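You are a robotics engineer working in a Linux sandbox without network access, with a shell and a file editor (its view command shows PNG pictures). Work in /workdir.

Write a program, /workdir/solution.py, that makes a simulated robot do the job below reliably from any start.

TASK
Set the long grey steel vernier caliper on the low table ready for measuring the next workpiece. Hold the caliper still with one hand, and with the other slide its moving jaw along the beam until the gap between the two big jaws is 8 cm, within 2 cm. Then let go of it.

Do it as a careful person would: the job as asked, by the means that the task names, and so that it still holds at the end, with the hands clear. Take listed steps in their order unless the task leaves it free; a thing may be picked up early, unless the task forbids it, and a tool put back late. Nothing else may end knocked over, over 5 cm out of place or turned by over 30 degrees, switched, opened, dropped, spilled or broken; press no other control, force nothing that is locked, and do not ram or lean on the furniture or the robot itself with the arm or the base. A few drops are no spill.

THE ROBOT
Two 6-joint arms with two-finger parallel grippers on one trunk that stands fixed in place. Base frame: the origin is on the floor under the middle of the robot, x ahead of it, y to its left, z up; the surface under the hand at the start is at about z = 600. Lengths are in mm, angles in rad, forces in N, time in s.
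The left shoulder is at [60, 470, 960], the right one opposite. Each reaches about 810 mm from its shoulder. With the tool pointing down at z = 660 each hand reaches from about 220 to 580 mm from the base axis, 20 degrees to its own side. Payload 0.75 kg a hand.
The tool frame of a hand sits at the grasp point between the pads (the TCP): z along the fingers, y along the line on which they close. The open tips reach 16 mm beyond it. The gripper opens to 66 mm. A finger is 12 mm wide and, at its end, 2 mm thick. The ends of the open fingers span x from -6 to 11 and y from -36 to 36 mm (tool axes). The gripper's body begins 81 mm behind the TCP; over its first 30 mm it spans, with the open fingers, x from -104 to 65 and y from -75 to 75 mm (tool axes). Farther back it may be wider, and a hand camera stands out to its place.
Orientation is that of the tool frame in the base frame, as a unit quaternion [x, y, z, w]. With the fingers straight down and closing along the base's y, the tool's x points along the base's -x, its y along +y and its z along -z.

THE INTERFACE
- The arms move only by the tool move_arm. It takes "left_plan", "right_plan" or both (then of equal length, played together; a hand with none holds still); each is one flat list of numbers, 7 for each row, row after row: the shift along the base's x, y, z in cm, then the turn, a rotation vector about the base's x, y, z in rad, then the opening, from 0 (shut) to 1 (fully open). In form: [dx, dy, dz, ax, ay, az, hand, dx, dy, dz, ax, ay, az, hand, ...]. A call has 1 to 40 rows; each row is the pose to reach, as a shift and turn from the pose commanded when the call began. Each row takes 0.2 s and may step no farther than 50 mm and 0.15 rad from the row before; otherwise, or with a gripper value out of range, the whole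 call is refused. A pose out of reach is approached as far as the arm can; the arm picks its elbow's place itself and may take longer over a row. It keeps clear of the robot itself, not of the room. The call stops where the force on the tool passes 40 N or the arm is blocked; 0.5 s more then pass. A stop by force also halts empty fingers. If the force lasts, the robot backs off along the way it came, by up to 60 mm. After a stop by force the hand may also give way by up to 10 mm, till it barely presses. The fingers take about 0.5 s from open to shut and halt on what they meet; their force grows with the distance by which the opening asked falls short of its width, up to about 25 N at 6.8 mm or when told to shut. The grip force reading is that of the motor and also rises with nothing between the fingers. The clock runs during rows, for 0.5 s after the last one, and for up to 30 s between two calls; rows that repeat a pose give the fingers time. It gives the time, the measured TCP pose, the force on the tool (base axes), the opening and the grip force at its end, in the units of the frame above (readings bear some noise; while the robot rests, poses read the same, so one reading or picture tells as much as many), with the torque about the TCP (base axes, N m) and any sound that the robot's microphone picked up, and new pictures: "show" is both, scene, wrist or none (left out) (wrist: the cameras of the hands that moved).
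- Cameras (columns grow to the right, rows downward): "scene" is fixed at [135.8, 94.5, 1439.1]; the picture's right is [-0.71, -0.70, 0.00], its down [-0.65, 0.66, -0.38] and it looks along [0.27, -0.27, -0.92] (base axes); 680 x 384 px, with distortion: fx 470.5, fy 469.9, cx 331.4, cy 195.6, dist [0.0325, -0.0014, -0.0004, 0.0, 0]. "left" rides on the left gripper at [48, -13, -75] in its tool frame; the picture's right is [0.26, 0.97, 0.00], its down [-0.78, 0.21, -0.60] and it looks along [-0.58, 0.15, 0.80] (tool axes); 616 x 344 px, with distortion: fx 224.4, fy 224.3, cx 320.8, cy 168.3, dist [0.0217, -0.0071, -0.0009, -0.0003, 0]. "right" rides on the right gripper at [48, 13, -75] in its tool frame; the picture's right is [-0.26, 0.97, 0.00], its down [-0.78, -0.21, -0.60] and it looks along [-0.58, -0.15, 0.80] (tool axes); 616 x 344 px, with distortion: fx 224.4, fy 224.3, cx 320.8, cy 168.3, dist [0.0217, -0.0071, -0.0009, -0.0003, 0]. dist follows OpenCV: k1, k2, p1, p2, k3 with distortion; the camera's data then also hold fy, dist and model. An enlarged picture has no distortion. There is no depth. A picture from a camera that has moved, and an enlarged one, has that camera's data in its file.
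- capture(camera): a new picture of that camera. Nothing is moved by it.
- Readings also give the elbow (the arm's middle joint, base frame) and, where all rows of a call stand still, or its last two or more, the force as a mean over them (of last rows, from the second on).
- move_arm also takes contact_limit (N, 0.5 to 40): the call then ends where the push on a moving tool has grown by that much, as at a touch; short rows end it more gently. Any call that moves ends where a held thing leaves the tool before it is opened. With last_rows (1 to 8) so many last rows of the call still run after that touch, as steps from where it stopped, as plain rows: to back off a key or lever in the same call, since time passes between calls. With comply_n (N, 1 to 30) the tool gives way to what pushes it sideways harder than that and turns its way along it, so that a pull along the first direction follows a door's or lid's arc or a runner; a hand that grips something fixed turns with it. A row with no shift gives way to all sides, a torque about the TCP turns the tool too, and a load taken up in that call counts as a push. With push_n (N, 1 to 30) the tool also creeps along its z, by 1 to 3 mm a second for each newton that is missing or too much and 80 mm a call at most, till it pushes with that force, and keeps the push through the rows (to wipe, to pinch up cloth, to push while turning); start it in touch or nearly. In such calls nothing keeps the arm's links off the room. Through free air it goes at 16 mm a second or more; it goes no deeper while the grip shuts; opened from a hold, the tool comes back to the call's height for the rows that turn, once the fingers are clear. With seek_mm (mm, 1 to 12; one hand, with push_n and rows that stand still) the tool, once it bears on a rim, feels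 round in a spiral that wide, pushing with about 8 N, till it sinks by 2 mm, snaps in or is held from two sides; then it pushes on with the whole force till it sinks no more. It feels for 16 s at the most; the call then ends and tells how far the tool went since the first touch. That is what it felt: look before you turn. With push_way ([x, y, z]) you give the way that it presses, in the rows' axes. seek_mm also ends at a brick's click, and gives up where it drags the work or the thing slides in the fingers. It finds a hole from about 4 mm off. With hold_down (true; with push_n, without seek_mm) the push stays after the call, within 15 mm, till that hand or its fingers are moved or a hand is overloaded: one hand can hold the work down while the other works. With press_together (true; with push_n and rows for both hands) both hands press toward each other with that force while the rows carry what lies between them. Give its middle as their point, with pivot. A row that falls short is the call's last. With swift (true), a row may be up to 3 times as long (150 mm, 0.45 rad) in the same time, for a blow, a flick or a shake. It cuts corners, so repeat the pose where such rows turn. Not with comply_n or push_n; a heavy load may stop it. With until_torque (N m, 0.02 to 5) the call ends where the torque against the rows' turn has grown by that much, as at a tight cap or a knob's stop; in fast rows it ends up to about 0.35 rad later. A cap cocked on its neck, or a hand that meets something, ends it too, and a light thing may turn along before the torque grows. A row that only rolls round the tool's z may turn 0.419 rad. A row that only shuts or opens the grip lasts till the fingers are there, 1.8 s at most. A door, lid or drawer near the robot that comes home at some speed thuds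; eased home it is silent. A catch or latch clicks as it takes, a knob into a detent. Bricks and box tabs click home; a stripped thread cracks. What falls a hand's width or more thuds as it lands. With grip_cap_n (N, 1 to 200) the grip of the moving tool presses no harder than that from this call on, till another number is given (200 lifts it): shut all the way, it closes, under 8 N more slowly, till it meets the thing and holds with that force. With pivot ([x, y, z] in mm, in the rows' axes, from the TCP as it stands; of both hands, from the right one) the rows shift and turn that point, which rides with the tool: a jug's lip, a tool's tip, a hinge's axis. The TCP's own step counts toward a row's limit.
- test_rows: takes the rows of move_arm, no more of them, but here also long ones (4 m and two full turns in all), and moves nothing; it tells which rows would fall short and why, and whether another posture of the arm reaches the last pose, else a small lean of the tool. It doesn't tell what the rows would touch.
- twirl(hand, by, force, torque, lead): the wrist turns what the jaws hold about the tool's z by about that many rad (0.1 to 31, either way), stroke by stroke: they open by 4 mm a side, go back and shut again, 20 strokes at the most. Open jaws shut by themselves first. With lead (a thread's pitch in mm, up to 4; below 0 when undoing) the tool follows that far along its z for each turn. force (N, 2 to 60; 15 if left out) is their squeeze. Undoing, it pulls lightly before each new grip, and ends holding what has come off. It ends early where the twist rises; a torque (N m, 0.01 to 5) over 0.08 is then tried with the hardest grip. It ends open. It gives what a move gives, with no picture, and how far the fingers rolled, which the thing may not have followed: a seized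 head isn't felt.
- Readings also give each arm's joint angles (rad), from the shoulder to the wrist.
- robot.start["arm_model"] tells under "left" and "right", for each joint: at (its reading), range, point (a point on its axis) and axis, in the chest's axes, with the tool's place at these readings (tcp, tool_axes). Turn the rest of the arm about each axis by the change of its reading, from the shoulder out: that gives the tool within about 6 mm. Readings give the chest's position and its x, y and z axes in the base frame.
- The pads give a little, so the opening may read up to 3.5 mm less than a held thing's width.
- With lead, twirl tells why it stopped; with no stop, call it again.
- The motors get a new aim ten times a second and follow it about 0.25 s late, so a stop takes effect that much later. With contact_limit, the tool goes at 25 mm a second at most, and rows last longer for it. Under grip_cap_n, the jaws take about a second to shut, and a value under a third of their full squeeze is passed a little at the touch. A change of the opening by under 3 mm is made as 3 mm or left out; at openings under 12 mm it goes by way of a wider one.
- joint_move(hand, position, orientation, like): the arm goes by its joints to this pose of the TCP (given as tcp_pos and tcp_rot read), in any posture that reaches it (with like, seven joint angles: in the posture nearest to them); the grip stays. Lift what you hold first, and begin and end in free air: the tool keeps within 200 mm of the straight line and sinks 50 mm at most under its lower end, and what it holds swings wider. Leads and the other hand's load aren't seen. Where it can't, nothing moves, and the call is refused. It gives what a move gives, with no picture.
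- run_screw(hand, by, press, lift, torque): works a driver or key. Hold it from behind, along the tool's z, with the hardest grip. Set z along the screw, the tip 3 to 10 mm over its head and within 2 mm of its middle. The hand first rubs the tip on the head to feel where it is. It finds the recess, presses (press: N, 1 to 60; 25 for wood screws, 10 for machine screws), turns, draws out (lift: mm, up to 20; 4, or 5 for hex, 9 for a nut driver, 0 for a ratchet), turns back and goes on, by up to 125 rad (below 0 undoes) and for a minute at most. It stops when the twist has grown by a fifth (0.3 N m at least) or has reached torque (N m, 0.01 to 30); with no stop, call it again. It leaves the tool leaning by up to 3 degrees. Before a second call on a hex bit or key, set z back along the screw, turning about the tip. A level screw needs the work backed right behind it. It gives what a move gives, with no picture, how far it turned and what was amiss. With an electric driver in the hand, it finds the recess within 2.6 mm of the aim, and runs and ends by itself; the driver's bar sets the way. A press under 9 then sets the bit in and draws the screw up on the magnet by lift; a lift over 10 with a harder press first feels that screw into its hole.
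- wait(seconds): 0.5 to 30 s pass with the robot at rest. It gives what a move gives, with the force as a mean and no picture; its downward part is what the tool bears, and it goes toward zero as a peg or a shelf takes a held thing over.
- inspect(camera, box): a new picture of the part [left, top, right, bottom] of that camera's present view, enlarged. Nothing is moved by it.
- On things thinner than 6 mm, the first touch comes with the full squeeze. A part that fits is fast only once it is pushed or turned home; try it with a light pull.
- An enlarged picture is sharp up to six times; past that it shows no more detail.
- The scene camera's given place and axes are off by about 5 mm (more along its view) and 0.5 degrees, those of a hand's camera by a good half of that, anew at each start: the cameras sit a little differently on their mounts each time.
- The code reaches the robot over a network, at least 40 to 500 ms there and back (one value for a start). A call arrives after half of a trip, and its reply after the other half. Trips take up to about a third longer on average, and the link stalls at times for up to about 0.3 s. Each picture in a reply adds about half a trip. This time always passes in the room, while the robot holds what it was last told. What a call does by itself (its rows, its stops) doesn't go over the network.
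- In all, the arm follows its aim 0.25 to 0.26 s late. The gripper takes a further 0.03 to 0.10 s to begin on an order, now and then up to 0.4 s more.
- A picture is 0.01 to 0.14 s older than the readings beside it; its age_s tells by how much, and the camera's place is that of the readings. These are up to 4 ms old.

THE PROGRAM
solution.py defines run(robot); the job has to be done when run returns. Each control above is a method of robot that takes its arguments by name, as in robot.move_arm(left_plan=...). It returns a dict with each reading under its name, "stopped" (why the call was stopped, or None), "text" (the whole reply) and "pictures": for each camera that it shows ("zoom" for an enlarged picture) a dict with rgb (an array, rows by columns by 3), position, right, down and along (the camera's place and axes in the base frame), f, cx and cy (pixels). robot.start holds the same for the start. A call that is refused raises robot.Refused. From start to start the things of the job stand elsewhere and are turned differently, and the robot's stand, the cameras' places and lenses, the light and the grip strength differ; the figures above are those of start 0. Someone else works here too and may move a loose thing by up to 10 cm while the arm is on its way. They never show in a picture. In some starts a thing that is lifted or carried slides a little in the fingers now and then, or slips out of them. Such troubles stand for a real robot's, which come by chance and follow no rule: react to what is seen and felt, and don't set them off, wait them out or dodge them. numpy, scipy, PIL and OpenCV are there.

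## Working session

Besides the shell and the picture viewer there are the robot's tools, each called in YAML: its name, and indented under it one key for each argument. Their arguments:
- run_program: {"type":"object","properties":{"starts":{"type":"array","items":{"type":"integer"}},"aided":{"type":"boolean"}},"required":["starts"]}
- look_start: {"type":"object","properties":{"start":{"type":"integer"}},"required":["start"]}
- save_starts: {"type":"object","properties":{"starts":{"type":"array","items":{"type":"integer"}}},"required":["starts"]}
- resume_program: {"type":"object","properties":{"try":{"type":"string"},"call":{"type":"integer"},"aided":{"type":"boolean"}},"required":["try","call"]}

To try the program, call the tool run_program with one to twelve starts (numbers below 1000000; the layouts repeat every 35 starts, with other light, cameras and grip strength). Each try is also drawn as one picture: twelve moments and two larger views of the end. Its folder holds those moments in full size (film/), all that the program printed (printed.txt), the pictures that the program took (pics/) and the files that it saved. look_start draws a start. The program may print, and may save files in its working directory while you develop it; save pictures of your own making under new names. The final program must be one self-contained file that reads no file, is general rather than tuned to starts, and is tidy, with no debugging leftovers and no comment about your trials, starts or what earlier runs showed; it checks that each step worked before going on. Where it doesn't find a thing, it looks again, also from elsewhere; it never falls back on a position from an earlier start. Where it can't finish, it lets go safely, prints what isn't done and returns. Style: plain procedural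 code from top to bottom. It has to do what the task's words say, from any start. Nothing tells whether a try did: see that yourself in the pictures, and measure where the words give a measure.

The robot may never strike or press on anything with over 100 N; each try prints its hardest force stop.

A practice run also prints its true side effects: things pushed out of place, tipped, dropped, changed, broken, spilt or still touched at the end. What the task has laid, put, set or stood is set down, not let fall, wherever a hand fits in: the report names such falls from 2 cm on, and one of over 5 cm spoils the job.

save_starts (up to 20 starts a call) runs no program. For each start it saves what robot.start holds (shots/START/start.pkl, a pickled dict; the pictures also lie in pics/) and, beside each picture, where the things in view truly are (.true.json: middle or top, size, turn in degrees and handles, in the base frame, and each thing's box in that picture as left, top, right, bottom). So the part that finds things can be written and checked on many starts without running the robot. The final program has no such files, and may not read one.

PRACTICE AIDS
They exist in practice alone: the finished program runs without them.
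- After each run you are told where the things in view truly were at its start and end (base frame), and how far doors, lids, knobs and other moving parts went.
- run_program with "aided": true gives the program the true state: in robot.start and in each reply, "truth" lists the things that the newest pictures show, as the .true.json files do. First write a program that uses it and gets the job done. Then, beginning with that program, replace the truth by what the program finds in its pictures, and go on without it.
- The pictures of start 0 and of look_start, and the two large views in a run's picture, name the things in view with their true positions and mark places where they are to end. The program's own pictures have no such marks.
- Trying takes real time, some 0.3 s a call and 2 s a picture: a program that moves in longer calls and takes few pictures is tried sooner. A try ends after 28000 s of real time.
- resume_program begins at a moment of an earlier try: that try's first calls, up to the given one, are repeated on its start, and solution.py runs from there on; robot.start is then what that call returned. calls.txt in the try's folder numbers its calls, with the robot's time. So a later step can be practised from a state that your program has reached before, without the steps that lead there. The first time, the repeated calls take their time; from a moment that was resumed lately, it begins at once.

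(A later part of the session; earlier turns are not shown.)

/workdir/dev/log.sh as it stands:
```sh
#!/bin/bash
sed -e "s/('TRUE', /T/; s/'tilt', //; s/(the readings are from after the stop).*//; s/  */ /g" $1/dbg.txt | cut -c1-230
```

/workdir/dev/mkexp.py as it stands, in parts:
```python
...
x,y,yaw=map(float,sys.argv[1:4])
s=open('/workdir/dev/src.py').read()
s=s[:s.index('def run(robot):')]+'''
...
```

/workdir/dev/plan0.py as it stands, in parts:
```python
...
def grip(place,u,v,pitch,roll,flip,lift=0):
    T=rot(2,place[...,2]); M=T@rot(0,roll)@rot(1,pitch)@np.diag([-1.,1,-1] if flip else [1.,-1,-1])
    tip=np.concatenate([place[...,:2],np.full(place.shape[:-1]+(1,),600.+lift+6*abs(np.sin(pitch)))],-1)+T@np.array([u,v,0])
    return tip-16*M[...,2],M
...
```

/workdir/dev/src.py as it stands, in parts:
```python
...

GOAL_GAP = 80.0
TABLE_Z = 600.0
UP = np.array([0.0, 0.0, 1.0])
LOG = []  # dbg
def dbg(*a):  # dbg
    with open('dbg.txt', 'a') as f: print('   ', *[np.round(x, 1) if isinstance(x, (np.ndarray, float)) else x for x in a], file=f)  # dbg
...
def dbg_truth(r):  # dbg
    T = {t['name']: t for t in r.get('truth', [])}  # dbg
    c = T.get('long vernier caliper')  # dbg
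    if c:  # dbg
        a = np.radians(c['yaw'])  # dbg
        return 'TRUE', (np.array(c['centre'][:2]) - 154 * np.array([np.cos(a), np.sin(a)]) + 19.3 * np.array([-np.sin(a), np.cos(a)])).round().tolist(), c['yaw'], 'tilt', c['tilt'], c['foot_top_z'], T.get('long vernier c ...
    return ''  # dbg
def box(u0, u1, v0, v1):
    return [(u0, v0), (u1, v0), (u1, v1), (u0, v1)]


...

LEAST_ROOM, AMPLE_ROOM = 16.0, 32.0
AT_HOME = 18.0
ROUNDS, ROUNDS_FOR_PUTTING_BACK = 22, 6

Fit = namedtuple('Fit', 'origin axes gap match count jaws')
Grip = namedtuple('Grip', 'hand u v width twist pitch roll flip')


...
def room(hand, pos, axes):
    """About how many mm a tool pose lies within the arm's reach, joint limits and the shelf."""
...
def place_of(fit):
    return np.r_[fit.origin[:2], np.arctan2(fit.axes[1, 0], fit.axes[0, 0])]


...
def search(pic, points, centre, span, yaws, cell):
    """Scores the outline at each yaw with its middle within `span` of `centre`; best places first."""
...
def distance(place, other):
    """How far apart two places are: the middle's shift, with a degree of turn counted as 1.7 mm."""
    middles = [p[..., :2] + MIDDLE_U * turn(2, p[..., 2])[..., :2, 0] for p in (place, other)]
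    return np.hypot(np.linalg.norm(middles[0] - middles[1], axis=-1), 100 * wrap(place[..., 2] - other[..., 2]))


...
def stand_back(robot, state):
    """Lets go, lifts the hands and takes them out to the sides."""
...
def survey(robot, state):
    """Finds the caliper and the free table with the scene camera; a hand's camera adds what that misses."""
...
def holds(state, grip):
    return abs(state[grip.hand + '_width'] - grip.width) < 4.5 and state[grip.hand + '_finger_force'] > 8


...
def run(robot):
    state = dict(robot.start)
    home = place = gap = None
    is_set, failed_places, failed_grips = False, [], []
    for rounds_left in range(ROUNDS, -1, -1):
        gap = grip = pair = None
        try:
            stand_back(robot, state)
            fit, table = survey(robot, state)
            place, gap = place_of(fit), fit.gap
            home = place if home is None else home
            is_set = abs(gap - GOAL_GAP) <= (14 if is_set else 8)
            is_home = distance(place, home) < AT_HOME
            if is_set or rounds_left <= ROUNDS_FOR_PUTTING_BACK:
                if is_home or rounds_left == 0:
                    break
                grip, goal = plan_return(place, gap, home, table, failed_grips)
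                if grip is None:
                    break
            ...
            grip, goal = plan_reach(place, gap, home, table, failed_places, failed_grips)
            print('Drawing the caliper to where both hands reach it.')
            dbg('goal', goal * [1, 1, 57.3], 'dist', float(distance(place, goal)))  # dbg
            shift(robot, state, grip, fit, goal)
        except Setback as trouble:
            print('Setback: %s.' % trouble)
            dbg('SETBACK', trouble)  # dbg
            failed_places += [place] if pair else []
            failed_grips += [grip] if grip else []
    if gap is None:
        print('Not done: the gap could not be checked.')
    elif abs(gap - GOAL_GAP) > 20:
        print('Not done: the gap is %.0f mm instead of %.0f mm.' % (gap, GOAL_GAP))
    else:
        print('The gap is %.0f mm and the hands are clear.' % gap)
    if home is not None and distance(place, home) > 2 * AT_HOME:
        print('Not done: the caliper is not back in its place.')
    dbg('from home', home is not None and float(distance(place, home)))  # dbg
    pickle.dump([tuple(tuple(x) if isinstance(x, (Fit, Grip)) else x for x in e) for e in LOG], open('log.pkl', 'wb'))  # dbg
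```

View /workdir/runs/039_start76/film.png

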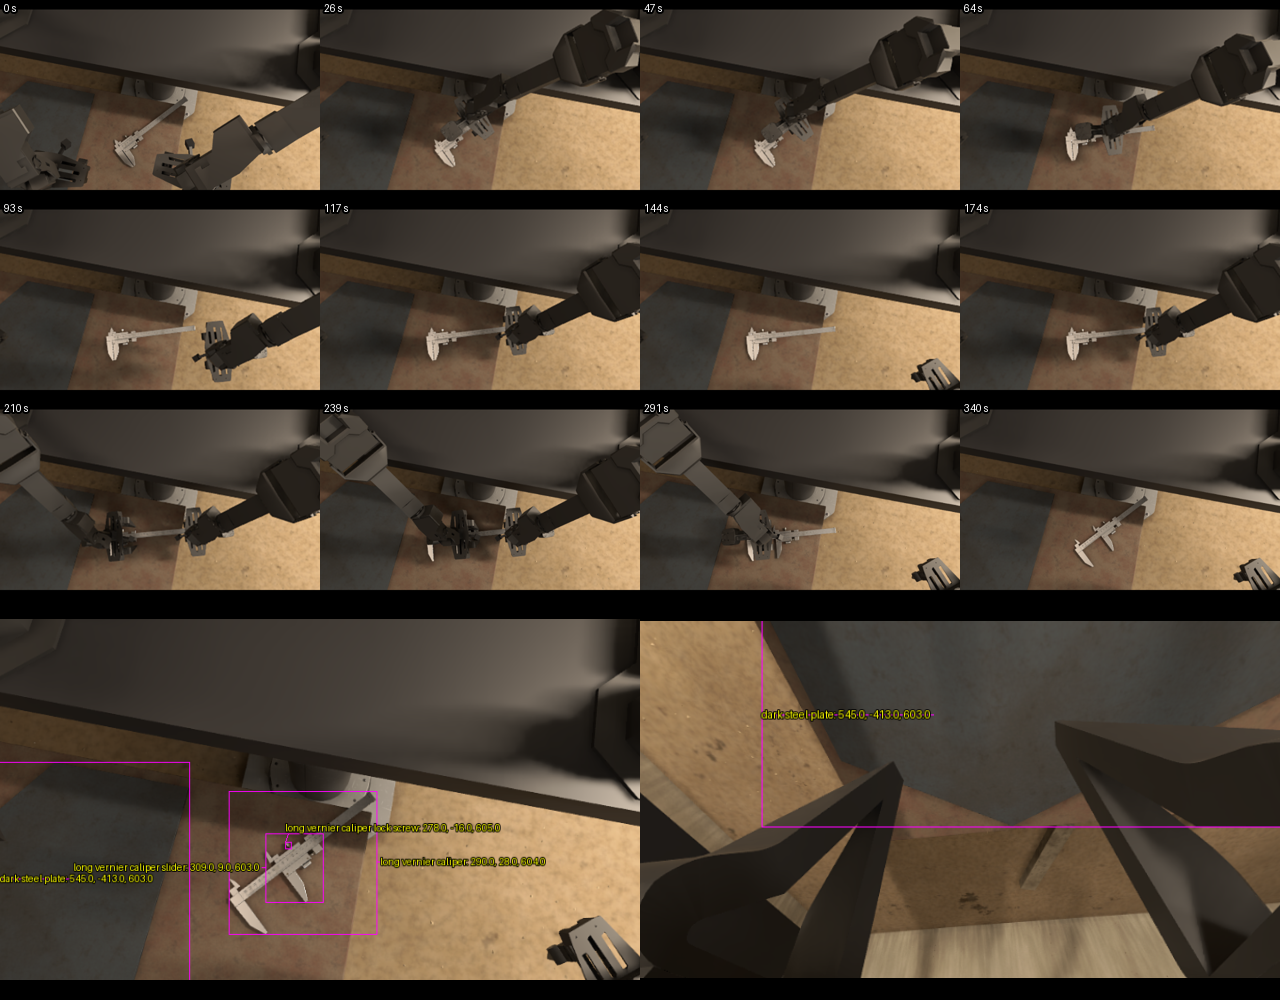

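```bash
cd /workdir; cat > dev/widths.py <<'E'
import re,glob,sys,collections
out=collections.defaultdict(list)
for f in sorted(glob.glob('runs/03[4-9]_*/dbg.txt')+glob.glob('runs/04*/dbg.txt')):
    L=open(f).read().split('\n'); g=None
    for i,l in enumerate(L):
        if 'GRASP' in l: g=l.split()
        if ' d [0 0 0]' in l:
            w=float(re.search(r' w ([-\d.]+)',l).group(1)); u=float(g[2])
            kind='tail' if u==289 and True else ('jaws' if u==19.2 else ('block' if '.' in g[2] else 'beam'))
            out[kind].append((w,f[5:-8], 'MISS' if 'grip missed' in L[i+1] else ''))
for k,v in out.items():
    v.sort(); print(k,len(v),[x[0] for x in v]); print([x for x in v if x[2]])
E
python3 dev/widths.py
```

```text
beam 74 [16.2, 16.3, 16.3, 16.3, 16.3, 16.3, 16.3, 16.3, 16.3, 16.3, 16.3, 16.4, 16.4, 16.4, 16.4, 16.4, 16.4, 16.4, 16.4, 16.4, 16.4, 16.5, 16.5, 16.5, 16.5, 16.5, 16.5, 16.5, 16.5, 16.5, 16.5, 16.5, 16.5, 16.5, 16.5, 16.5, 16.5, 16.5, 16.5, 16.5, 16.5, 16.5, 16.5, 16.5, 16.5, 16.5, 16.5, 16.5, 16.6, 16.6, 16.6, 16.6, 16.6, 16.6, 16.6, 16.6, 16.6, 16.6, 16.6, 16.6, 16.6, 16.6, 16.6, 16.6, 16.6, 16.6, 16.6, 16.6, 16.6, 16.7, 16.7, 16.7, 16.7, 16.8]
[]
tail 33 [12.6, 12.9, 13.3, 16.3, 16.3, 16.3, 16.3, 16.3, 16.3, 16.4, 16.4, 16.4, 16.4, 16.5, 16.5, 16.5, 16.5, 16.5, 16.5, 16.5, 16.5, 16.5, 16.6, 16.6, 16.6, 16.6, 16.6, 16.6, 16.6, 16.6, 16.6, 16.7, 16.7]
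[(12.6, '039_start76', 'MISS')]
block 29 [35.1, 35.1, 35.1, 35.2, 35.2, 35.2, 35.2, 35.3, 35.3, 35.3, 35.3, 35.3, 35.3, 35.3, 35.3, 35.4, 35.4, 35.4, 35.4, 35.4, 35.4, 35.4, 35.4, 35.4, 35.4, 35.4, 35.5, 35.5, 35.5]
[]
jaws 2 [35.3, 35.7]
[]
```

```bash
cd /workdir; cp dev/src.py dev/src_v3.py; python3 - <<'E'
s=open('dev/src.py').read()
def rep(a,b):
    global s
    assert s.count(a)==1,(a,s.count(a))
    s=s.replace(a,b)
rep("""    return abs(state[grip.hand + '_width'] - grip.width) < 4.5 and state[grip.hand + '_finger_force'] > 8
""","""    \"\"\"Whether the fingers are shut on the grip's width; the pads give, so it may read some mm less.\"\"\"
    return -6.5 < state[grip.hand + '_width'] - grip.width < 4.5 and state[grip.hand + '_finger_force'] > 8
""")
rep("""    return ''  # dbg
def box(""","""    return ''  # dbg
# dbg
# dbg
def box(""")
rep("""    home = place = gap = None
    is_set, failed_places, failed_grips = False, [], []
    for rounds_left in range(ROUNDS, -1, -1):
        gap = grip = pair = None
        try:
            stand_back(robot, state)
            fit, table = survey(robot, state)
            place, gap = place_of(fit), fit.gap
""","""    home, is_set, blind_rounds, failed_places, failed_grips = None, False, 0, [], []
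    for rounds_left in range(ROUNDS, -1, -1):
        place = gap = grip = pair = None
        try:
            stand_back(robot, state)
            fit, table = survey(robot, state)
            place, gap, blind_rounds = place_of(fit), fit.gap, 0
""")
rep("""            failed_grips += [grip] if grip else []
    if gap is None:
        print('Not done: the gap could not be checked.')
    elif abs(gap - GOAL_GAP) > 20:
        print('Not done: the gap is %.0f mm instead of %.0f mm.' % (gap, GOAL_GAP))
    else:
        print('The gap is %.0f mm and the hands are clear.' % gap)
    if home is not None and distance(place, home) > 2 * AT_HOME:
        print('Not done: the caliper is not back in its place.')
    dbg('from home', home is not None and float(distance(place, home)))  # dbg
    pickle.dump([tuple(tuple(x) if isinstance(x, (Fit, Grip)) else x for x in e) for e in LOG], open('log.pkl', 'wb'))  # dbg
""","""            failed_grips += [grip] if grip else []
            blind_rounds += place is None
            if blind_rounds == MOST_BLIND_ROUNDS:
                break
    dbg('from home', place is not None and float(distance(place, home)))  # dbg
    pickle.dump([tuple(tuple(x) if isinstance(x, (Fit, Grip)) else x for x in e) for e in LOG], open('log.pkl', 'wb'))  # dbg
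    if place is None:
        print('Not done: the gap and the place of the caliper could not be checked.')
        return
    if abs(gap - GOAL_GAP) > GAP_TOLERANCE:
        print('Not done: the gap is %.0f mm instead of %.0f mm.' % (gap, GOAL_GAP))
    else:
        print('The gap is %.0f mm and the hands are clear.' % gap)
    if distance(place, home) > 2 * AT_HOME:
        print('Not done: the caliper is not back in its place.')
""")
rep("GOAL_GAP = 80.0\n","GOAL_GAP, GAP_TOLERANCE = 80.0, 20.0\n")
rep("""LEAST_ROOM, AMPLE_ROOM = 16.0, 32.0
AT_HOME = 18.0
ROUNDS, ROUNDS_FOR_PUTTING_BACK = 22, 6

Fit = namedtuple('Fit', 'origin axes gap match count jaws')
Grip = namedtuple('Grip', 'hand u v width twist pitch roll flip')
""","""LEAST_ROOM, AMPLE_ROOM = 16.0, 32.0    # what a planned grip keeps in reserve, see room()
AT_HOME = 18.0                         # this near to where it was found, the caliper is in its place
ROUNDS, ROUNDS_FOR_PUTTING_BACK, MOST_BLIND_ROUNDS = 22, 6, 4

# A sighting: the caliper's frame and gap, the share and number of outline points borne out, and that share on the jaws.
Fit = namedtuple('Fit', 'origin axes gap match count jaws')
# A way to take hold: where, how wide, how the hand is turned and leans, and whether its camera faces the other way.
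Grip = namedtuple('Grip', 'hand u v width twist pitch roll flip')
""")
open('dev/src.py','w').write(s)
E
grep -v '# dbg' dev/src.py > dev/final.py; python3 -m pyflakes dev/final.py 2>&1 | head; python3 -m pycodestyle --max-line-length=120 dev/final.py 2>&1 | head; awk 'length>120' dev/final.py; wc -l dev/final.py; sed -n 1,60p dev/final.py
```

```text
python3.13: No module named pyflakes
python3.13: No module named pycodestyle
794 dev/final.py
"""Open a vernier caliper to 8 cm: one hand holds the beam, the other draws the slider along it.

Lengths are in mm. The caliper's frame has its origin under the head end of the beam, u along the
beam toward the tail and v to the left of that. A place is (x, y, yaw) of this frame on the table.
"""
from collections import namedtuple
from itertools import product

import cv2
import numpy as np
from scipy.ndimage import gaussian_filter1d, map_coordinates
from scipy.spatial.transform import Rotation

GOAL_GAP, GAP_TOLERANCE = 80.0, 20.0
TABLE_Z = 600.0
UP = np.array([0.0, 0.0, 1.0])


def box(u0, u1, v0, v1):
    return [(u0, v0), (u1, v0), (u1, v1), (u0, v1)]


# The shut caliper: outline, bottom and top of each part, and whether it rides on the slider.
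PARTS = [
    (box(0, 308, -8.6, 8.6), 2, 7, 0),                                             # beam
    ([(0, -8.6), (2.3, -49.5), (14, -75.3), (19, -75.3), (19, -8.6)], 0, 7, 0),    # fixed big jaw
    (box(7.5, 19, 8.6, 21), 1, 5, 0),
    ([(19, 21), (26.5, 21), (25.3, 27.5), (20.5, 36), (19, 36)], 1, 4, 0),         # fixed small jaw
    (box(19, 73, -21.5, 14.7), 0, 6, 1),                                           # slider
    ([(19, -21.5), (19, -75.3), (24, -75.3), (35.8, -49.5), (38, -21.5)], 1, 6, 1),  # moving big jaw
    (box(19, 31, 14.7, 20.7), 1, 6, 1),
    ([(11.7, 15.5), (19, 15.5), (19, 37), (18, 37), (13.2, 27.5)], 4, 6, 1),       # moving small jaw
    (box(52, 68, -29, -21.5), 2, 6, 1),                                            # thumb pad
    (box(84.3, 99, -21.3, 14.7), 0, 6, 1),                                         # rear block
]
MIDDLE_U, TAIL_U, BEAM_WIDTH = 154.0, 289.0, 17.2
BLOCK_U, BLOCK_V, BLOCK_WIDTH = 91.6, -3.3, 36.0    # the slider is held here, clear of the lock screw
JAWS_U, JAWS_V, JAWS_WIDTH = 19.2, -38.0, 35.5      # both big jaws together, while they are shut

# The robot: links, joint limits, the shelf that carries the arms, and a hand as balls (x, y, z, radius).
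SHOULDER = {'left': np.array([60.0, 470.0, 960.0]), 'right': np.array([60.0, -470.0, 960.0])}
PARK = {'left': np.array([400.0, 376.0, 820.0]), 'right': np.array([400.0, -376.0, 820.0])}
UPPER_ARM, FOREARM, WRIST_TO_TCP, TCP_TO_TIP, FULL_OPENING = 305.9, 300.0, 199.8, 16.0, 66.0
LOWEST_UPPER_ARM, ROLL_LIMIT = 0.152, 3.05
SHELF_X, SHELF_BOTTOM = 172.0, 768.0
HAND_BALLS = np.array([(0, 20, -5, 14), (0, -20, -5, 14), (0, 28, -45, 24), (0, -28, -45, 24),
                       (0, 53, -90, 29), (0, -53, -90, 29), (0, 20, -95, 30), (0, -20, -95, 30),
                       (48, 0, -78, 22), (-84, 0, -117, 32), (-40, 0, -120, 25), (0, 0, -130, 34),
                       (0, 0, -165, 32), (0, 0, -200, 35)], float)
FOREARM_BALLS = np.array([(40, 38), (80, 38), (120, 34), (170, 28), (220, 28), (270, 34)], float)
RADII = np.r_[HAND_BALLS[:, 3], FOREARM_BALLS[:, 1]]
FINGER = np.array([(-9, -3, 18), (9, -3, 18), (9, 5, 18), (-9, 5, 18), (-20, -1, -55), (22, 0, -55),
                   (22, 45, -50), (-25, 45, -55), (22, 22, -25)], float)
LOW, HOVER = 22.0, 50.0    # heights of the fingertips: just clear of the caliper, and for a first look
OVERVIEWS = [(300, 0, 920, 0.0), (300, 80, 920, -0.26), (300, 0, 850, 0.26)]    # ahead, aside, height, lean

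LEAST_ROOM, AMPLE_ROOM = 16.0, 32.0    # what a planned grip keeps in reserve, see room()
AT_HOME = 18.0                         # this near to where it was found, the caliper is in its place
ROUNDS, ROUNDS_FOR_PUTTING_BACK, MOST_BLIND_ROUNDS = 22, 6, 4
```

```bash
cd /workdir; ls runs | tail -30; ls runs/039_start77; cat runs/039_start77/calls.txt | head -20; ls shots | head -30; python3 - <<'E'
import pickle,glob,numpy as np
for f in sorted(glob.glob('/workdir/shots/*/start.pkl'))[:25]:
    s=pickle.load(open(f,'rb'))
    print(f.split('/')[-2], s['chest position'], np.round(s['left_tcp_pos']), np.round(s['right_tcp_pos']), np.round(s['pictures']['scene']['position']))
E
```

```text
035_start11
035_start12
035_start15
035_start16
035_start18
035_start2
035_start4
035_start5
035_start8
036_start16
037_start35
037_start37
037_start40
037_start46
038_start35
038_start40
038_start43
038_start46
038_start49
038_start51
039_start71
039_start73
039_start76
039_start77
039_start79
039_start80
039_start83
039_start84
039_start87
039_start89
calls.txt
dbg.txt
film
film.png
log.pkl
pics
printed.txt
solution.py
1 6.4 s move_arm
2 6.4 s capture
3 8.4 s inspect
4 17.5 s move_arm
5 17.6 s capture
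6 19.3 s move_arm
7 20.3 s move_arm
8 20.4 s capture
9 21.8 s move_arm
10 22.8 s move_arm
11 23.8 s move_arm
12 24.7 s move_arm
13 25.7 s move_arm
14 26.7 s move_arm
15 27.6 s move_arm
16 28.6 s move_arm
17 29.6 s move_arm
18 30.6 s move_arm
19 30.6 s capture
20 31.8 s move_arm
0
1
10
11
12
13
14
15
16
17
18
19
2
3
4
5
6
7
8
9
0 [-0.1, -0.0, 960.1] [345.  77. 859.] [ 423. -280.  887.] [ 136.   94. 1439.]
1 [-0.1, 0.0, 959.9] [398. 127. 848.] [ 404. -259.  800.] [ 159. -156. 1484.]
10 [-0.1, -0.0, 959.9] [395. 133. 807.] [ 422. -242.  859.] [ 245.  -54. 1448.]
11 [0.0, -0.2, 960.0] [426. 239. 786.] [ 396. -133.  877.] [ 492.  -11. 1424.]
12 [0.1, -0.1, 960.0] [400. 118. 779.] [ 423. -308.  819.] [ 112. -168. 1423.]
13 [-0.1, -0.2, 960.1] [457. 252. 871.] [ 431. -160.  887.] [ 251.   80. 1479.]
14 [0.0, 0.1, 960.1] [493. 210. 811.] [ 385. -158.  782.] [  92. -186. 1432.]
15 [-0.0, -0.1, 959.9] [425. 226. 829.] [ 394. -137.  877.] [ 219. -142. 1423.]
16 [0.1, 0.2, 960.1] [396. 132. 816.] [ 464. -367.  819.] [  82.  -31. 1431.]
17 [-0.0, 0.1, 960.0] [441. 192. 846.] [ 448. -232.  864.] [ 213.  -11. 1474.]
18 [0.0, -0.0, 959.9] [481. 267. 822.] [ 395. -130.  833.] [ 257.   98. 1469.]
19 [0.2, 0.1, 959.9] [394. 136. 853.] [ 450. -208.  846.] [ 212. -206. 1435.]
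2 [-0.2, 0.0, 960.0] [289.  12. 843.] [ 357. -373.  793.] [ 385. -104. 1446.]
3 [0.0, 0.1, 960.0] [522. 269. 799.] [ 388. -153.  828.] [ 126. -128. 1484.]
4 [-0.0, 0.2, 960.0] [436. 146. 855.] [ 448. -176.  866.] [ 213.   43. 1488.]
5 [0.2, 0.1, 959.9] [445. 210. 861.] [ 512. -271.  845.] [ 200.  -24. 1513.]
6 [-0.1, -0.1, 960.2] [458. 160. 833.] [ 446. -181.  878.] [ 414.  -10. 1469.]
7 [-0.2, 0.0, 960.0] [342.  88. 821.] [ 476. -285.  801.] [  96.  -36. 1465.]
8 [0.0, 0.0, 960.0] [346.  68. 812.] [ 394. -393.  868.] [ 160. -238. 1454.]
9 [0.0, 0.1, 959.9] [449. 174. 878.] [ 420. -199.  780.] [  89.  217. 1405.]
```

```bash
cd /workdir; cat dev/moves.py | head -40; for r in runs/03[4-9]_*; do [ -f $r/dbg.txt ] && echo $r $(dev/log.sh $r | grep -m1 -o "T\[[^]]*\], [0-9.-]*") $(dev/log.sh $r | grep -m1 "^ scene" | grep -o "T\[[^]]*\], [0-9.-]*"); done
```

```text
import sys,re,glob,numpy as np
for d in sorted(glob.glob('/workdir/runs/*')):
    try: L=open(d+'/dbg.txt').read().splitlines()
    except Exception: continue
    seq=[]
    for l in L:
        m=re.search(r"TRUE', \[([-\d.]+), ([-\d.]+)\], ([-\d.]+)",l)
        if not m: continue
        p=tuple(map(float,m.groups()))
        w=re.search(r" w ([-\d.]+)",l)
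        seq.append((p,float(w.group(1)) if w else 99))
    if not seq: continue
    jumps=[]
    for (a,wa),(b,wb) in zip(seq,seq[1:]):
        ca=np.array(a[:2])+70*np.array([np.cos(np.radians(a[2])),np.sin(np.radians(a[2]))]); cb=np.array(b[:2])+70*np.array([np.cos(np.radians(b[2])),np.sin(np.radians(b[2]))])
        if np.linalg.norm(ca-cb)>35 and wb>24: jumps.append((a,b))
    if jumps: print(d[-12:], 'orig',seq[0][0],'jumps',jumps,'end',seq[-1][0])
runs/034_start12 T[521.0, -68.0], 162.0 T[521.0, -68.0], 162.0
runs/035_start0 T[257.0, -64.0], 20.0 T[257.0, -64.0], 20.0
runs/035_start11 T[438.0, -10.0], 169.0 T[438.0, -10.0], 169.0
runs/035_start12 T[489.0, -155.0], 153.0 T[489.0, -155.0], 153.0
runs/035_start15 T[490.0, 15.0], 167.0 T[490.0, 15.0], 167.0
runs/035_start16 T[440.0, -182.0], 94.0 T[440.0, -182.0], 94.0
runs/035_start18 T[399.0, -84.0], 103.0 T[399.0, -84.0], 103.0
runs/035_start2 T[455.0, -150.0], 176.0 T[455.0, -150.0], 176.0
runs/035_start4 T[363.0, -106.0], 115.0 T[363.0, -106.0], 115.0
runs/035_start5 T[367.0, -127.0], 88.0 T[367.0, -127.0], 88.0
runs/035_start8 T[496.0, -138.0], -177.0 T[496.0, -138.0], -177.0
runs/036_start16 T[488.0, -191.0], 73.0 T[488.0, -191.0], 73.0
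runs/037_start35 T[257.0, -64.0], 20.0 T[257.0, -64.0], 20.0
runs/037_start37 T[455.0, -150.0], 176.0 T[455.0, -150.0], 176.0
runs/037_start40 T[367.0, -127.0], 88.0 T[367.0, -127.0], 88.0
runs/037_start46 T[438.0, -10.0], 169.0 T[438.0, -10.0], 169.0
runs/038_start35 T[257.0, -64.0], 20.0 T[257.0, -64.0], 20.0
runs/038_start40 T[367.0, -127.0], 88.0 T[367.0, -127.0], 88.0
runs/038_start43 T[496.0, -138.0], -177.0 T[496.0, -138.0], -177.0
runs/038_start46 T[438.0, -10.0], 169.0 T[438.0, -10.0], 169.0
runs/038_start49 T[270.0, -81.0], 79.0 T[270.0, -81.0], 79.0
runs/038_start51 T[440.0, -182.0], 94.0 T[440.0, -182.0], 94.0
runs/039_start71 T[253.0, -146.0], 96.0 T[253.0, -146.0], 96.0
runs/039_start73 T[345.0, -74.0], 122.0 T[345.0, -74.0], 122.0
runs/039_start76 T[395.0, -88.0], 139.0 T[395.0, -88.0], 139.0
runs/039_start77 T[431.0, -88.0], 157.0 T[431.0, -88.0], 157.0
runs/039_start79 T[345.0, -79.0], 85.0 T[345.0, -79.0], 85.0
runs/039_start80 T[482.0, -69.0], 162.0 T[482.0, -69.0], 162.0
runs/039_start83 T[441.0, -57.0], 132.0 T[441.0, -57.0], 132.0
runs/039_start84 T[270.0, -81.0], 79.0 T[270.0, -81.0], 79.0
runs/039_start87 T[466.0, -93.0], 153.0 T[466.0, -93.0], 153.0
runs/039_start89 T[450.0, -92.0], 148.0 T[450.0, -92.0], 148.0
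```

```bash
cd /workdir; cp dev/src.py solution.py
```

```text
(no output)
```

run_program:
  starts: [105,107,109,110,113,116,117,120,121,123]
  aided: true

```text
start 105: the program ran to its end; ended at 275 s after 172 calls; force stops 0; side effects: none; picture: runs/040_start105/film.png
truly, at the start (base frame, mm): long vernier caliper middle [408.0, -29.0, 604.0], turned 20.0 degrees; long vernier caliper slider middle [308.0, -63.0, 603.0], slid to 2.0 (shut 0.0, open 200.0); long vernier caliper lock screw middle [303.0, -23.0, 605.0], turned to 0.0 degrees (shut 0.0, open 90.0); dark steel plate middle [545.0, -412.0, 603.0], turned 90.0 degrees; pipe wrench middle [780.0, 5.0, 615.0], turned 176.0 degrees
truly, at the end (base frame, mm): long vernier caliper middle [401.0, -30.0, 604.0], turned 26.0 degrees; long vernier caliper slider middle [377.0, -40.0, 603.0], slid to 81.3 (shut 0.0, open 200.0); dark steel plate middle [545.0, -412.0, 603.0], turned 90.0 degrees; long vernier caliper lock screw middle [368.0, -1.0, 605.0], turned to 0.0 degrees (shut 0.0, open 90.0)
truly, parts that move: long vernier caliper slider slides from 0 (shut) to 200 (open) mm: 2 at the start, 2 to 81.3 on the way, 81.3 at the end; long vernier caliper lock screw turns from 0 (shut) to 90 (open) degrees: 0 at the start, 0 to 0 on the way, 0 at the end
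Drawing the caliper to where both hands reach it.
Holding the beam and sliding the jaw from a gap of 2 mm.
Putting the caliper back in its place.
The gap is 83 mm and the hands are clear.

start 107: the program ran to its end; ended at 324 s after 226 calls; force stops 0; side effects: none; picture: runs/040_start107/film.png
truly, at the start (base frame, mm): long vernier caliper middle [303.0, -120.0, 604.0], turned 176.0 degrees; long vernier caliper slider middle [407.0, -130.0, 603.0], slid to 2.0 (shut 0.0, open 200.0); dark steel plate middle [545.0, -413.0, 603.0], turned 90.0 degrees; long vernier caliper lock screw middle [396.0, -169.0, 605.0], turned to 0.0 degrees (shut 0.0, open 90.0)
truly, at the end (base frame, mm): long vernier caliper middle [303.0, -122.0, 604.0], turned 175.0 degrees; long vernier caliper slider middle [331.0, -126.0, 603.0], slid to 78.4 (shut 0.0, open 200.0); dark steel plate middle [545.0, -413.0, 603.0], turned 90.0 degrees; long vernier caliper lock screw middle [320.0, -165.0, 605.0], turned to 0.0 degrees (shut 0.0, open 90.0)
truly, parts that move: long vernier caliper slider slides from 0 (shut) to 200 (open) mm: 2 at the start, 1.9 to 79 on the way, 78.4 at the end; long vernier caliper lock screw turns from 0 (shut) to 90 (open) degrees: 0 at the start, 0 to 0 on the way, 0 at the end
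Drawing the caliper to where both hands reach it.
Holding the beam and sliding the jaw from a gap of 3 mm.
Putting the caliper back in its place.
Setback: a grip was lost.
Putting the caliper back in its place.
The gap is 79 mm and the hands are clear.

start 109: the program ran to its end; ended at 243 s after 153 calls; force stops 0; side effects: none; picture: runs/040_start109/film.png
truly, at the start (base frame, mm): long vernier caliper middle [315.0, 42.0, 604.0], turned 115.0 degrees; long vernier caliper slider middle [358.0, -54.0, 603.0], slid to 2.0 (shut 0.0, open 200.0); dark steel plate middle [595.0, -363.0, 603.0], turned 90.0 degrees; long vernier caliper lock screw middle [319.0, -64.0, 605.0], turned to 0.0 degrees (shut 0.0, open 90.0); pipe wrench middle [830.0, 55.0, 615.0], turned 176.0 degrees
truly, at the end (base frame, mm): long vernier caliper middle [317.0, 42.0, 604.0], turned 114.0 degrees; long vernier caliper slider middle [328.0, 14.0, 603.0], slid to 76.7 (shut 0.0, open 200.0); dark steel plate middle [595.0, -363.0, 603.0], turned 90.0 degrees; long vernier caliper lock screw middle [289.0, 5.0, 605.0], turned to 0.0 degrees (shut 0.0, open 90.0)
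truly, parts that move: long vernier caliper slider slides from 0 (shut) to 200 (open) mm: 2 at the start, -0 to 76.7 on the way, 76.7 at the end; long vernier caliper lock screw turns from 0 (shut) to 90 (open) degrees: 0 at the start, 0 to 0 on the way, 0 at the end
Drawing the caliper to where both hands reach it.
Holding the beam and sliding the jaw from a gap of 1 mm.
Putting the caliper back in its place.
The gap is 77 mm and the hands are clear.

start 110: the program ran to its end; ended at 199 s after 123 calls; force stops 0; side effects: none; picture: runs/040_start110/film.png
truly, at the start (base frame, mm): long vernier caliper middle [392.0, 26.0, 604.0], turned 88.0 degrees; long vernier caliper slider middle [387.0, -79.0, 603.0], slid to 2.0 (shut 0.0, open 200.0); long vernier caliper lock screw middle [348.0, -70.0, 605.0], turned to 0.0 degrees (shut 0.0, open 90.0); dark steel plate middle [595.0, -413.0, 603.0], turned 90.0 degrees
truly, at the end (base frame, mm): long vernier caliper middle [387.0, 15.0, 604.0], turned 88.0 degrees; long vernier caliper slider middle [385.0, -13.0, 603.0], slid to 78.5 (shut 0.0, open 200.0); dark steel plate middle [595.0, -413.0, 603.0], turned 90.0 degrees; long vernier caliper lock screw middle [346.0, -4.0, 605.0], turned to 0.0 degrees (shut 0.0, open 90.0)
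truly, parts that move: long vernier caliper slider slides from 0 (shut) to 200 (open) mm: 2 at the start, 1.3 to 78.5 on the way, 78.5 at the end; long vernier caliper lock screw turns from 0 (shut) to 90 (open) degrees: 0 at the start, 0 to 0 on the way, 0 at the end
Drawing the caliper to where both hands reach it.
Setback: the caliper is not where it was seen.
Holding the beam and sliding the jaw from a gap of 1 mm.
Putting the caliper back in its place.
The gap is 79 mm and the hands are clear.

start 113: the program ran to its end; ended at 287 s after 175 calls; force stops 0; side effects: none; picture: runs/040_start113/film.png
truly, at the start (base frame, mm): long vernier caliper middle [341.0, -127.0, 604.0], turned -177.0 degrees; long vernier caliper slider middle [445.0, -123.0, 603.0], slid to 2.0 (shut 0.0, open 200.0); dark steel plate middle [595.0, -413.0, 603.0], turned 90.0 degrees; long vernier caliper lock screw middle [439.0, -162.0, 605.0], turned to 0.0 degrees (shut 0.0, open 90.0)
truly, at the end (base frame, mm): long vernier caliper middle [329.0, -131.0, 604.0], turned -178.0 degrees; long vernier caliper slider middle [355.0, -131.0, 603.0], slid to 80.5 (shut 0.0, open 200.0); dark steel plate middle [595.0, -413.0, 603.0], turned 90.0 degrees; long vernier caliper lock screw middle [349.0, -171.0, 605.0], turned to 0.0 degrees (shut 0.0, open 90.0)
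truly, parts that move: long vernier caliper slider slides from 0 (shut) to 200 (open) mm: 2 at the start, 1.8 to 80.6 on the way, 80.5 at the end; long vernier caliper lock screw turns from 0 (shut) to 90 (open) degrees: 0 at the start, 0 to 0 on the way, 0 at the end
Drawing the caliper to where both hands reach it.
Holding the beam and sliding the jaw from a gap of 3 mm.
Putting the caliper back in its place.
The gap is 81 mm and the hands are clear.

start 116: the program ran to its end; ended at 617 s after 453 calls; force stops 0; side effects: none; picture: runs/040_start116/film.png
truly, at the start (base frame, mm): long vernier caliper middle [291.0, 38.0, 604.0], turned 169.0 degrees; long vernier caliper slider middle [393.0, 16.0, 603.0], slid to 2.0 (shut 0.0, open 200.0); dark steel plate middle [545.0, -312.0, 603.0], turned 90.0 degrees; long vernier caliper lock screw middle [378.0, -21.0, 605.0], turned to 0.0 degrees (shut 0.0, open 90.0); pipe wrench middle [780.0, 105.0, 615.0], turned 176.0 degrees
truly, at the end (base frame, mm): long vernier caliper middle [290.0, 30.0, 604.0], turned 168.0 degrees; long vernier caliper slider middle [318.0, 23.0, 603.0], slid to 78.2 (shut 0.0, open 200.0); dark steel plate middle [545.0, -312.0, 603.0], turned 90.0 degrees; long vernier caliper lock screw middle [302.0, -14.0, 605.0], turned to 0.0 degrees (shut 0.0, open 90.0)
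truly, parts that move: long vernier caliper slider slides from 0 (shut) to 200 (open) mm: 2 at the start, 1.9 to 78.2 on the way, 78.2 at the end; long vernier caliper lock screw turns from 0 (shut) to 90 (open) degrees: 0 at the start, 0 to 0 on the way, 0 at the end
Drawing the caliper to where both hands reach it.
Holding the beam and sliding the jaw from a gap of 2 mm.
Setback: the grip missed.
Holding the beam and sliding the jaw from a gap of 2 mm.
Setback: the grip missed.
Drawing the caliper to where both hands reach it.
Setback: a grip was lost.
Holding the beam and sliding the jaw from a gap of 3 mm.
Setback: the grip missed.
Drawing the caliper to where both hands reach it.
Holding the beam and sliding the jaw from a gap of 3 mm.
Putting the caliper back in its place.
Setback: a move was stopped: stopped in row 5 (left hand): the held thing left the tool; the commanded pose is now the measured one.
Putting the caliper back in its place.
Setback: a move was stopped: stopped in row 5 (left hand): the held thing left the tool; the commanded pose is now the measured one.
Putting the caliper back in its place.
The gap is 80 mm and the hands are clear.

start 117: the program ran to its end; ended at 245 s after 180 calls; force stops 0; side effects: none; picture: runs/040_start117/film.png
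truly, at the start (base frame, mm): long vernier caliper middle [361.0, -68.0, 604.0], turned 153.0 degrees; long vernier caliper slider middle [453.0, -118.0, 603.0], slid to 2.0 (shut 0.0, open 200.0); dark steel plate middle [595.0, -413.0, 603.0], turned 90.0 degrees; long vernier caliper lock screw middle [428.0, -150.0, 605.0], turned to 0.0 degrees (shut 0.0, open 90.0)
truly, at the end (base frame, mm): long vernier caliper middle [364.0, -70.0, 604.0], turned 152.0 degrees; long vernier caliper slider middle [389.0, -85.0, 603.0], slid to 78.1 (shut 0.0, open 200.0); dark steel plate middle [595.0, -413.0, 603.0], turned 90.0 degrees; long vernier caliper lock screw middle [364.0, -116.0, 605.0], turned to 0.0 degrees (shut 0.0, open 90.0)
truly, parts that move: long vernier caliper slider slides from 0 (shut) to 200 (open) mm: 2 at the start, 1.4 to 78.1 on the way, 78.1 at the end; long vernier caliper lock screw turns from 0 (shut) to 90 (open) degrees: 0 at the start, 0 to 0 on the way, 0 at the end
Drawing the caliper to where both hands reach it.
Holding the beam and sliding the jaw from a gap of 4 mm.
Putting the caliper back in its place.
The gap is 79 mm and the hands are clear.

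start 120: the program ran to its end; ended at 374 s after 246 calls; force stops 0; side effects: none; picture: runs/040_start120/film.png
truly, at the start (base frame, mm): long vernier caliper middle [344.0, 68.0, 604.0], turned 167.0 degrees; long vernier caliper slider middle [445.0, 42.0, 603.0], slid to 2.0 (shut 0.0, open 200.0); long vernier caliper lock screw middle [429.0, 6.0, 605.0], turned to 0.0 degrees (shut 0.0, open 90.0); dark steel plate middle [595.0, -363.0, 603.0], turned 90.0 degrees; pipe wrench middle [830.0, 55.0, 615.0], turned 176.0 degrees
truly, at the end (base frame, mm): long vernier caliper middle [344.0, 71.0, 604.0], turned 167.0 degrees; long vernier caliper slider middle [373.0, 63.0, 603.0], slid to 76.6 (shut 0.0, open 200.0); dark steel plate middle [595.0, -363.0, 603.0], turned 90.0 degrees; long vernier caliper lock screw middle [356.0, 26.0, 605.0], turned to 0.0 degrees (shut 0.0, open 90.0)
truly, parts that move: long vernier caliper slider slides from 0 (shut) to 200 (open) mm: 2 at the start, 1.7 to 76.7 on the way, 76.6 at the end; long vernier caliper lock screw turns from 0 (shut) to 90 (open) degrees: 0 at the start, 0 to 0 on the way, 0 at the end
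Drawing the caliper to where both hands reach it.
Holding the beam and sliding the jaw from a gap of 3 mm.
Putting the caliper back in its place.
Setback: a move was stopped: stopped in row 6 (left hand): the held thing left the tool; the commanded pose is now the measured one.
Putting the caliper back in its place.
Setback: a move was stopped: stopped in row 6 (left hand): the held thing left the tool; the commanded pose is now the measured one.
Putting the caliper back in its place.
The gap is 78 mm and the hands are clear.

start 121: the program ran to its end; ended at 220 s after 150 calls; force stops 0; side effects: none; picture: runs/040_start121/film.png
truly, at the start (base frame, mm): long vernier caliper middle [449.0, -27.0, 604.0], turned 94.0 degrees; long vernier caliper slider middle [455.0, -131.0, 603.0], slid to 2.0 (shut 0.0, open 200.0); dark steel plate middle [545.0, -412.0, 603.0], turned 90.0 degrees; long vernier caliper lock screw middle [415.0, -127.0, 605.0], turned to 0.0 degrees (shut 0.0, open 90.0); pipe wrench middle [780.0, 5.0, 615.0], turned 176.0 degrees
truly, at the end (base frame, mm): long vernier caliper middle [449.0, -27.0, 604.0], turned 94.0 degrees; long vernier caliper slider middle [449.0, -54.0, 604.0], slid to 79.8 (shut 0.0, open 200.0); dark steel plate middle [545.0, -412.0, 603.0], turned 90.0 degrees; long vernier caliper lock screw middle [409.0, -49.0, 605.0], turned to 0.0 degrees (shut 0.0, open 90.0)
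truly, parts that move: long vernier caliper slider slides from 0 (shut) to 200 (open) mm: 2 at the start, 1.8 to 79.8 on the way, 79.8 at the end; long vernier caliper lock screw turns from 0 (shut) to 90 (open) degrees: 0 at the start, 0 to 0 on the way, 0 at the end
Drawing the caliper to where both hands reach it.
Setback: a move was stopped: stopped in row 4 (left hand): the held thing left the tool; the commanded pose is now the measured one.
Holding the beam and sliding the jaw from a gap of 2 mm.
Putting the caliper back in its place.
The gap is 80 mm and the hands are clear.

start 123: the program ran to its end; ended at 343 s after 190 calls; force stops 0; side effects: none; picture: runs/040_start123/film.png
truly, at the start (base frame, mm): long vernier caliper middle [383.0, 71.0, 604.0], turned 103.0 degrees; long vernier caliper slider middle [405.0, -32.0, 603.0], slid to 2.0 (shut 0.0, open 200.0); long vernier caliper lock screw middle [365.0, -33.0, 605.0], turned to 0.0 degrees (shut 0.0, open 90.0); pipe wrench middle [780.0, 55.0, 615.0], turned 176.0 degrees; dark steel plate middle [545.0, -362.0, 603.0], turned 90.0 degrees
truly, at the end (base frame, mm): long vernier caliper middle [392.0, 66.0, 604.0], turned 103.0 degrees; long vernier caliper slider middle [395.0, 42.0, 603.0], slid to 82.3 (shut 0.0, open 200.0); dark steel plate middle [545.0, -362.0, 603.0], turned 90.0 degrees; long vernier caliper lock screw middle [355.0, 41.0, 605.0], turned to 0.0 degrees (shut 0.0, open 90.0)
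truly, parts that move: long vernier caliper slider slides from 0 (shut) to 200 (open) mm: 2 at the start, 2 to 83 on the way, 82.3 at the end; long vernier caliper lock screw turns from 0 (shut) to 90 (open) degrees: 0 at the start, 0 to 0 on the way, 0 at the end
Drawing the caliper to where both hands reach it.
Setback: the caliper is not where it was seen.
Drawing the caliper to where both hands reach it.
Holding the beam and sliding the jaw from a gap of 3 mm.
Putting the caliper back in its place.
The gap is 83 mm and the hands are clear.
```

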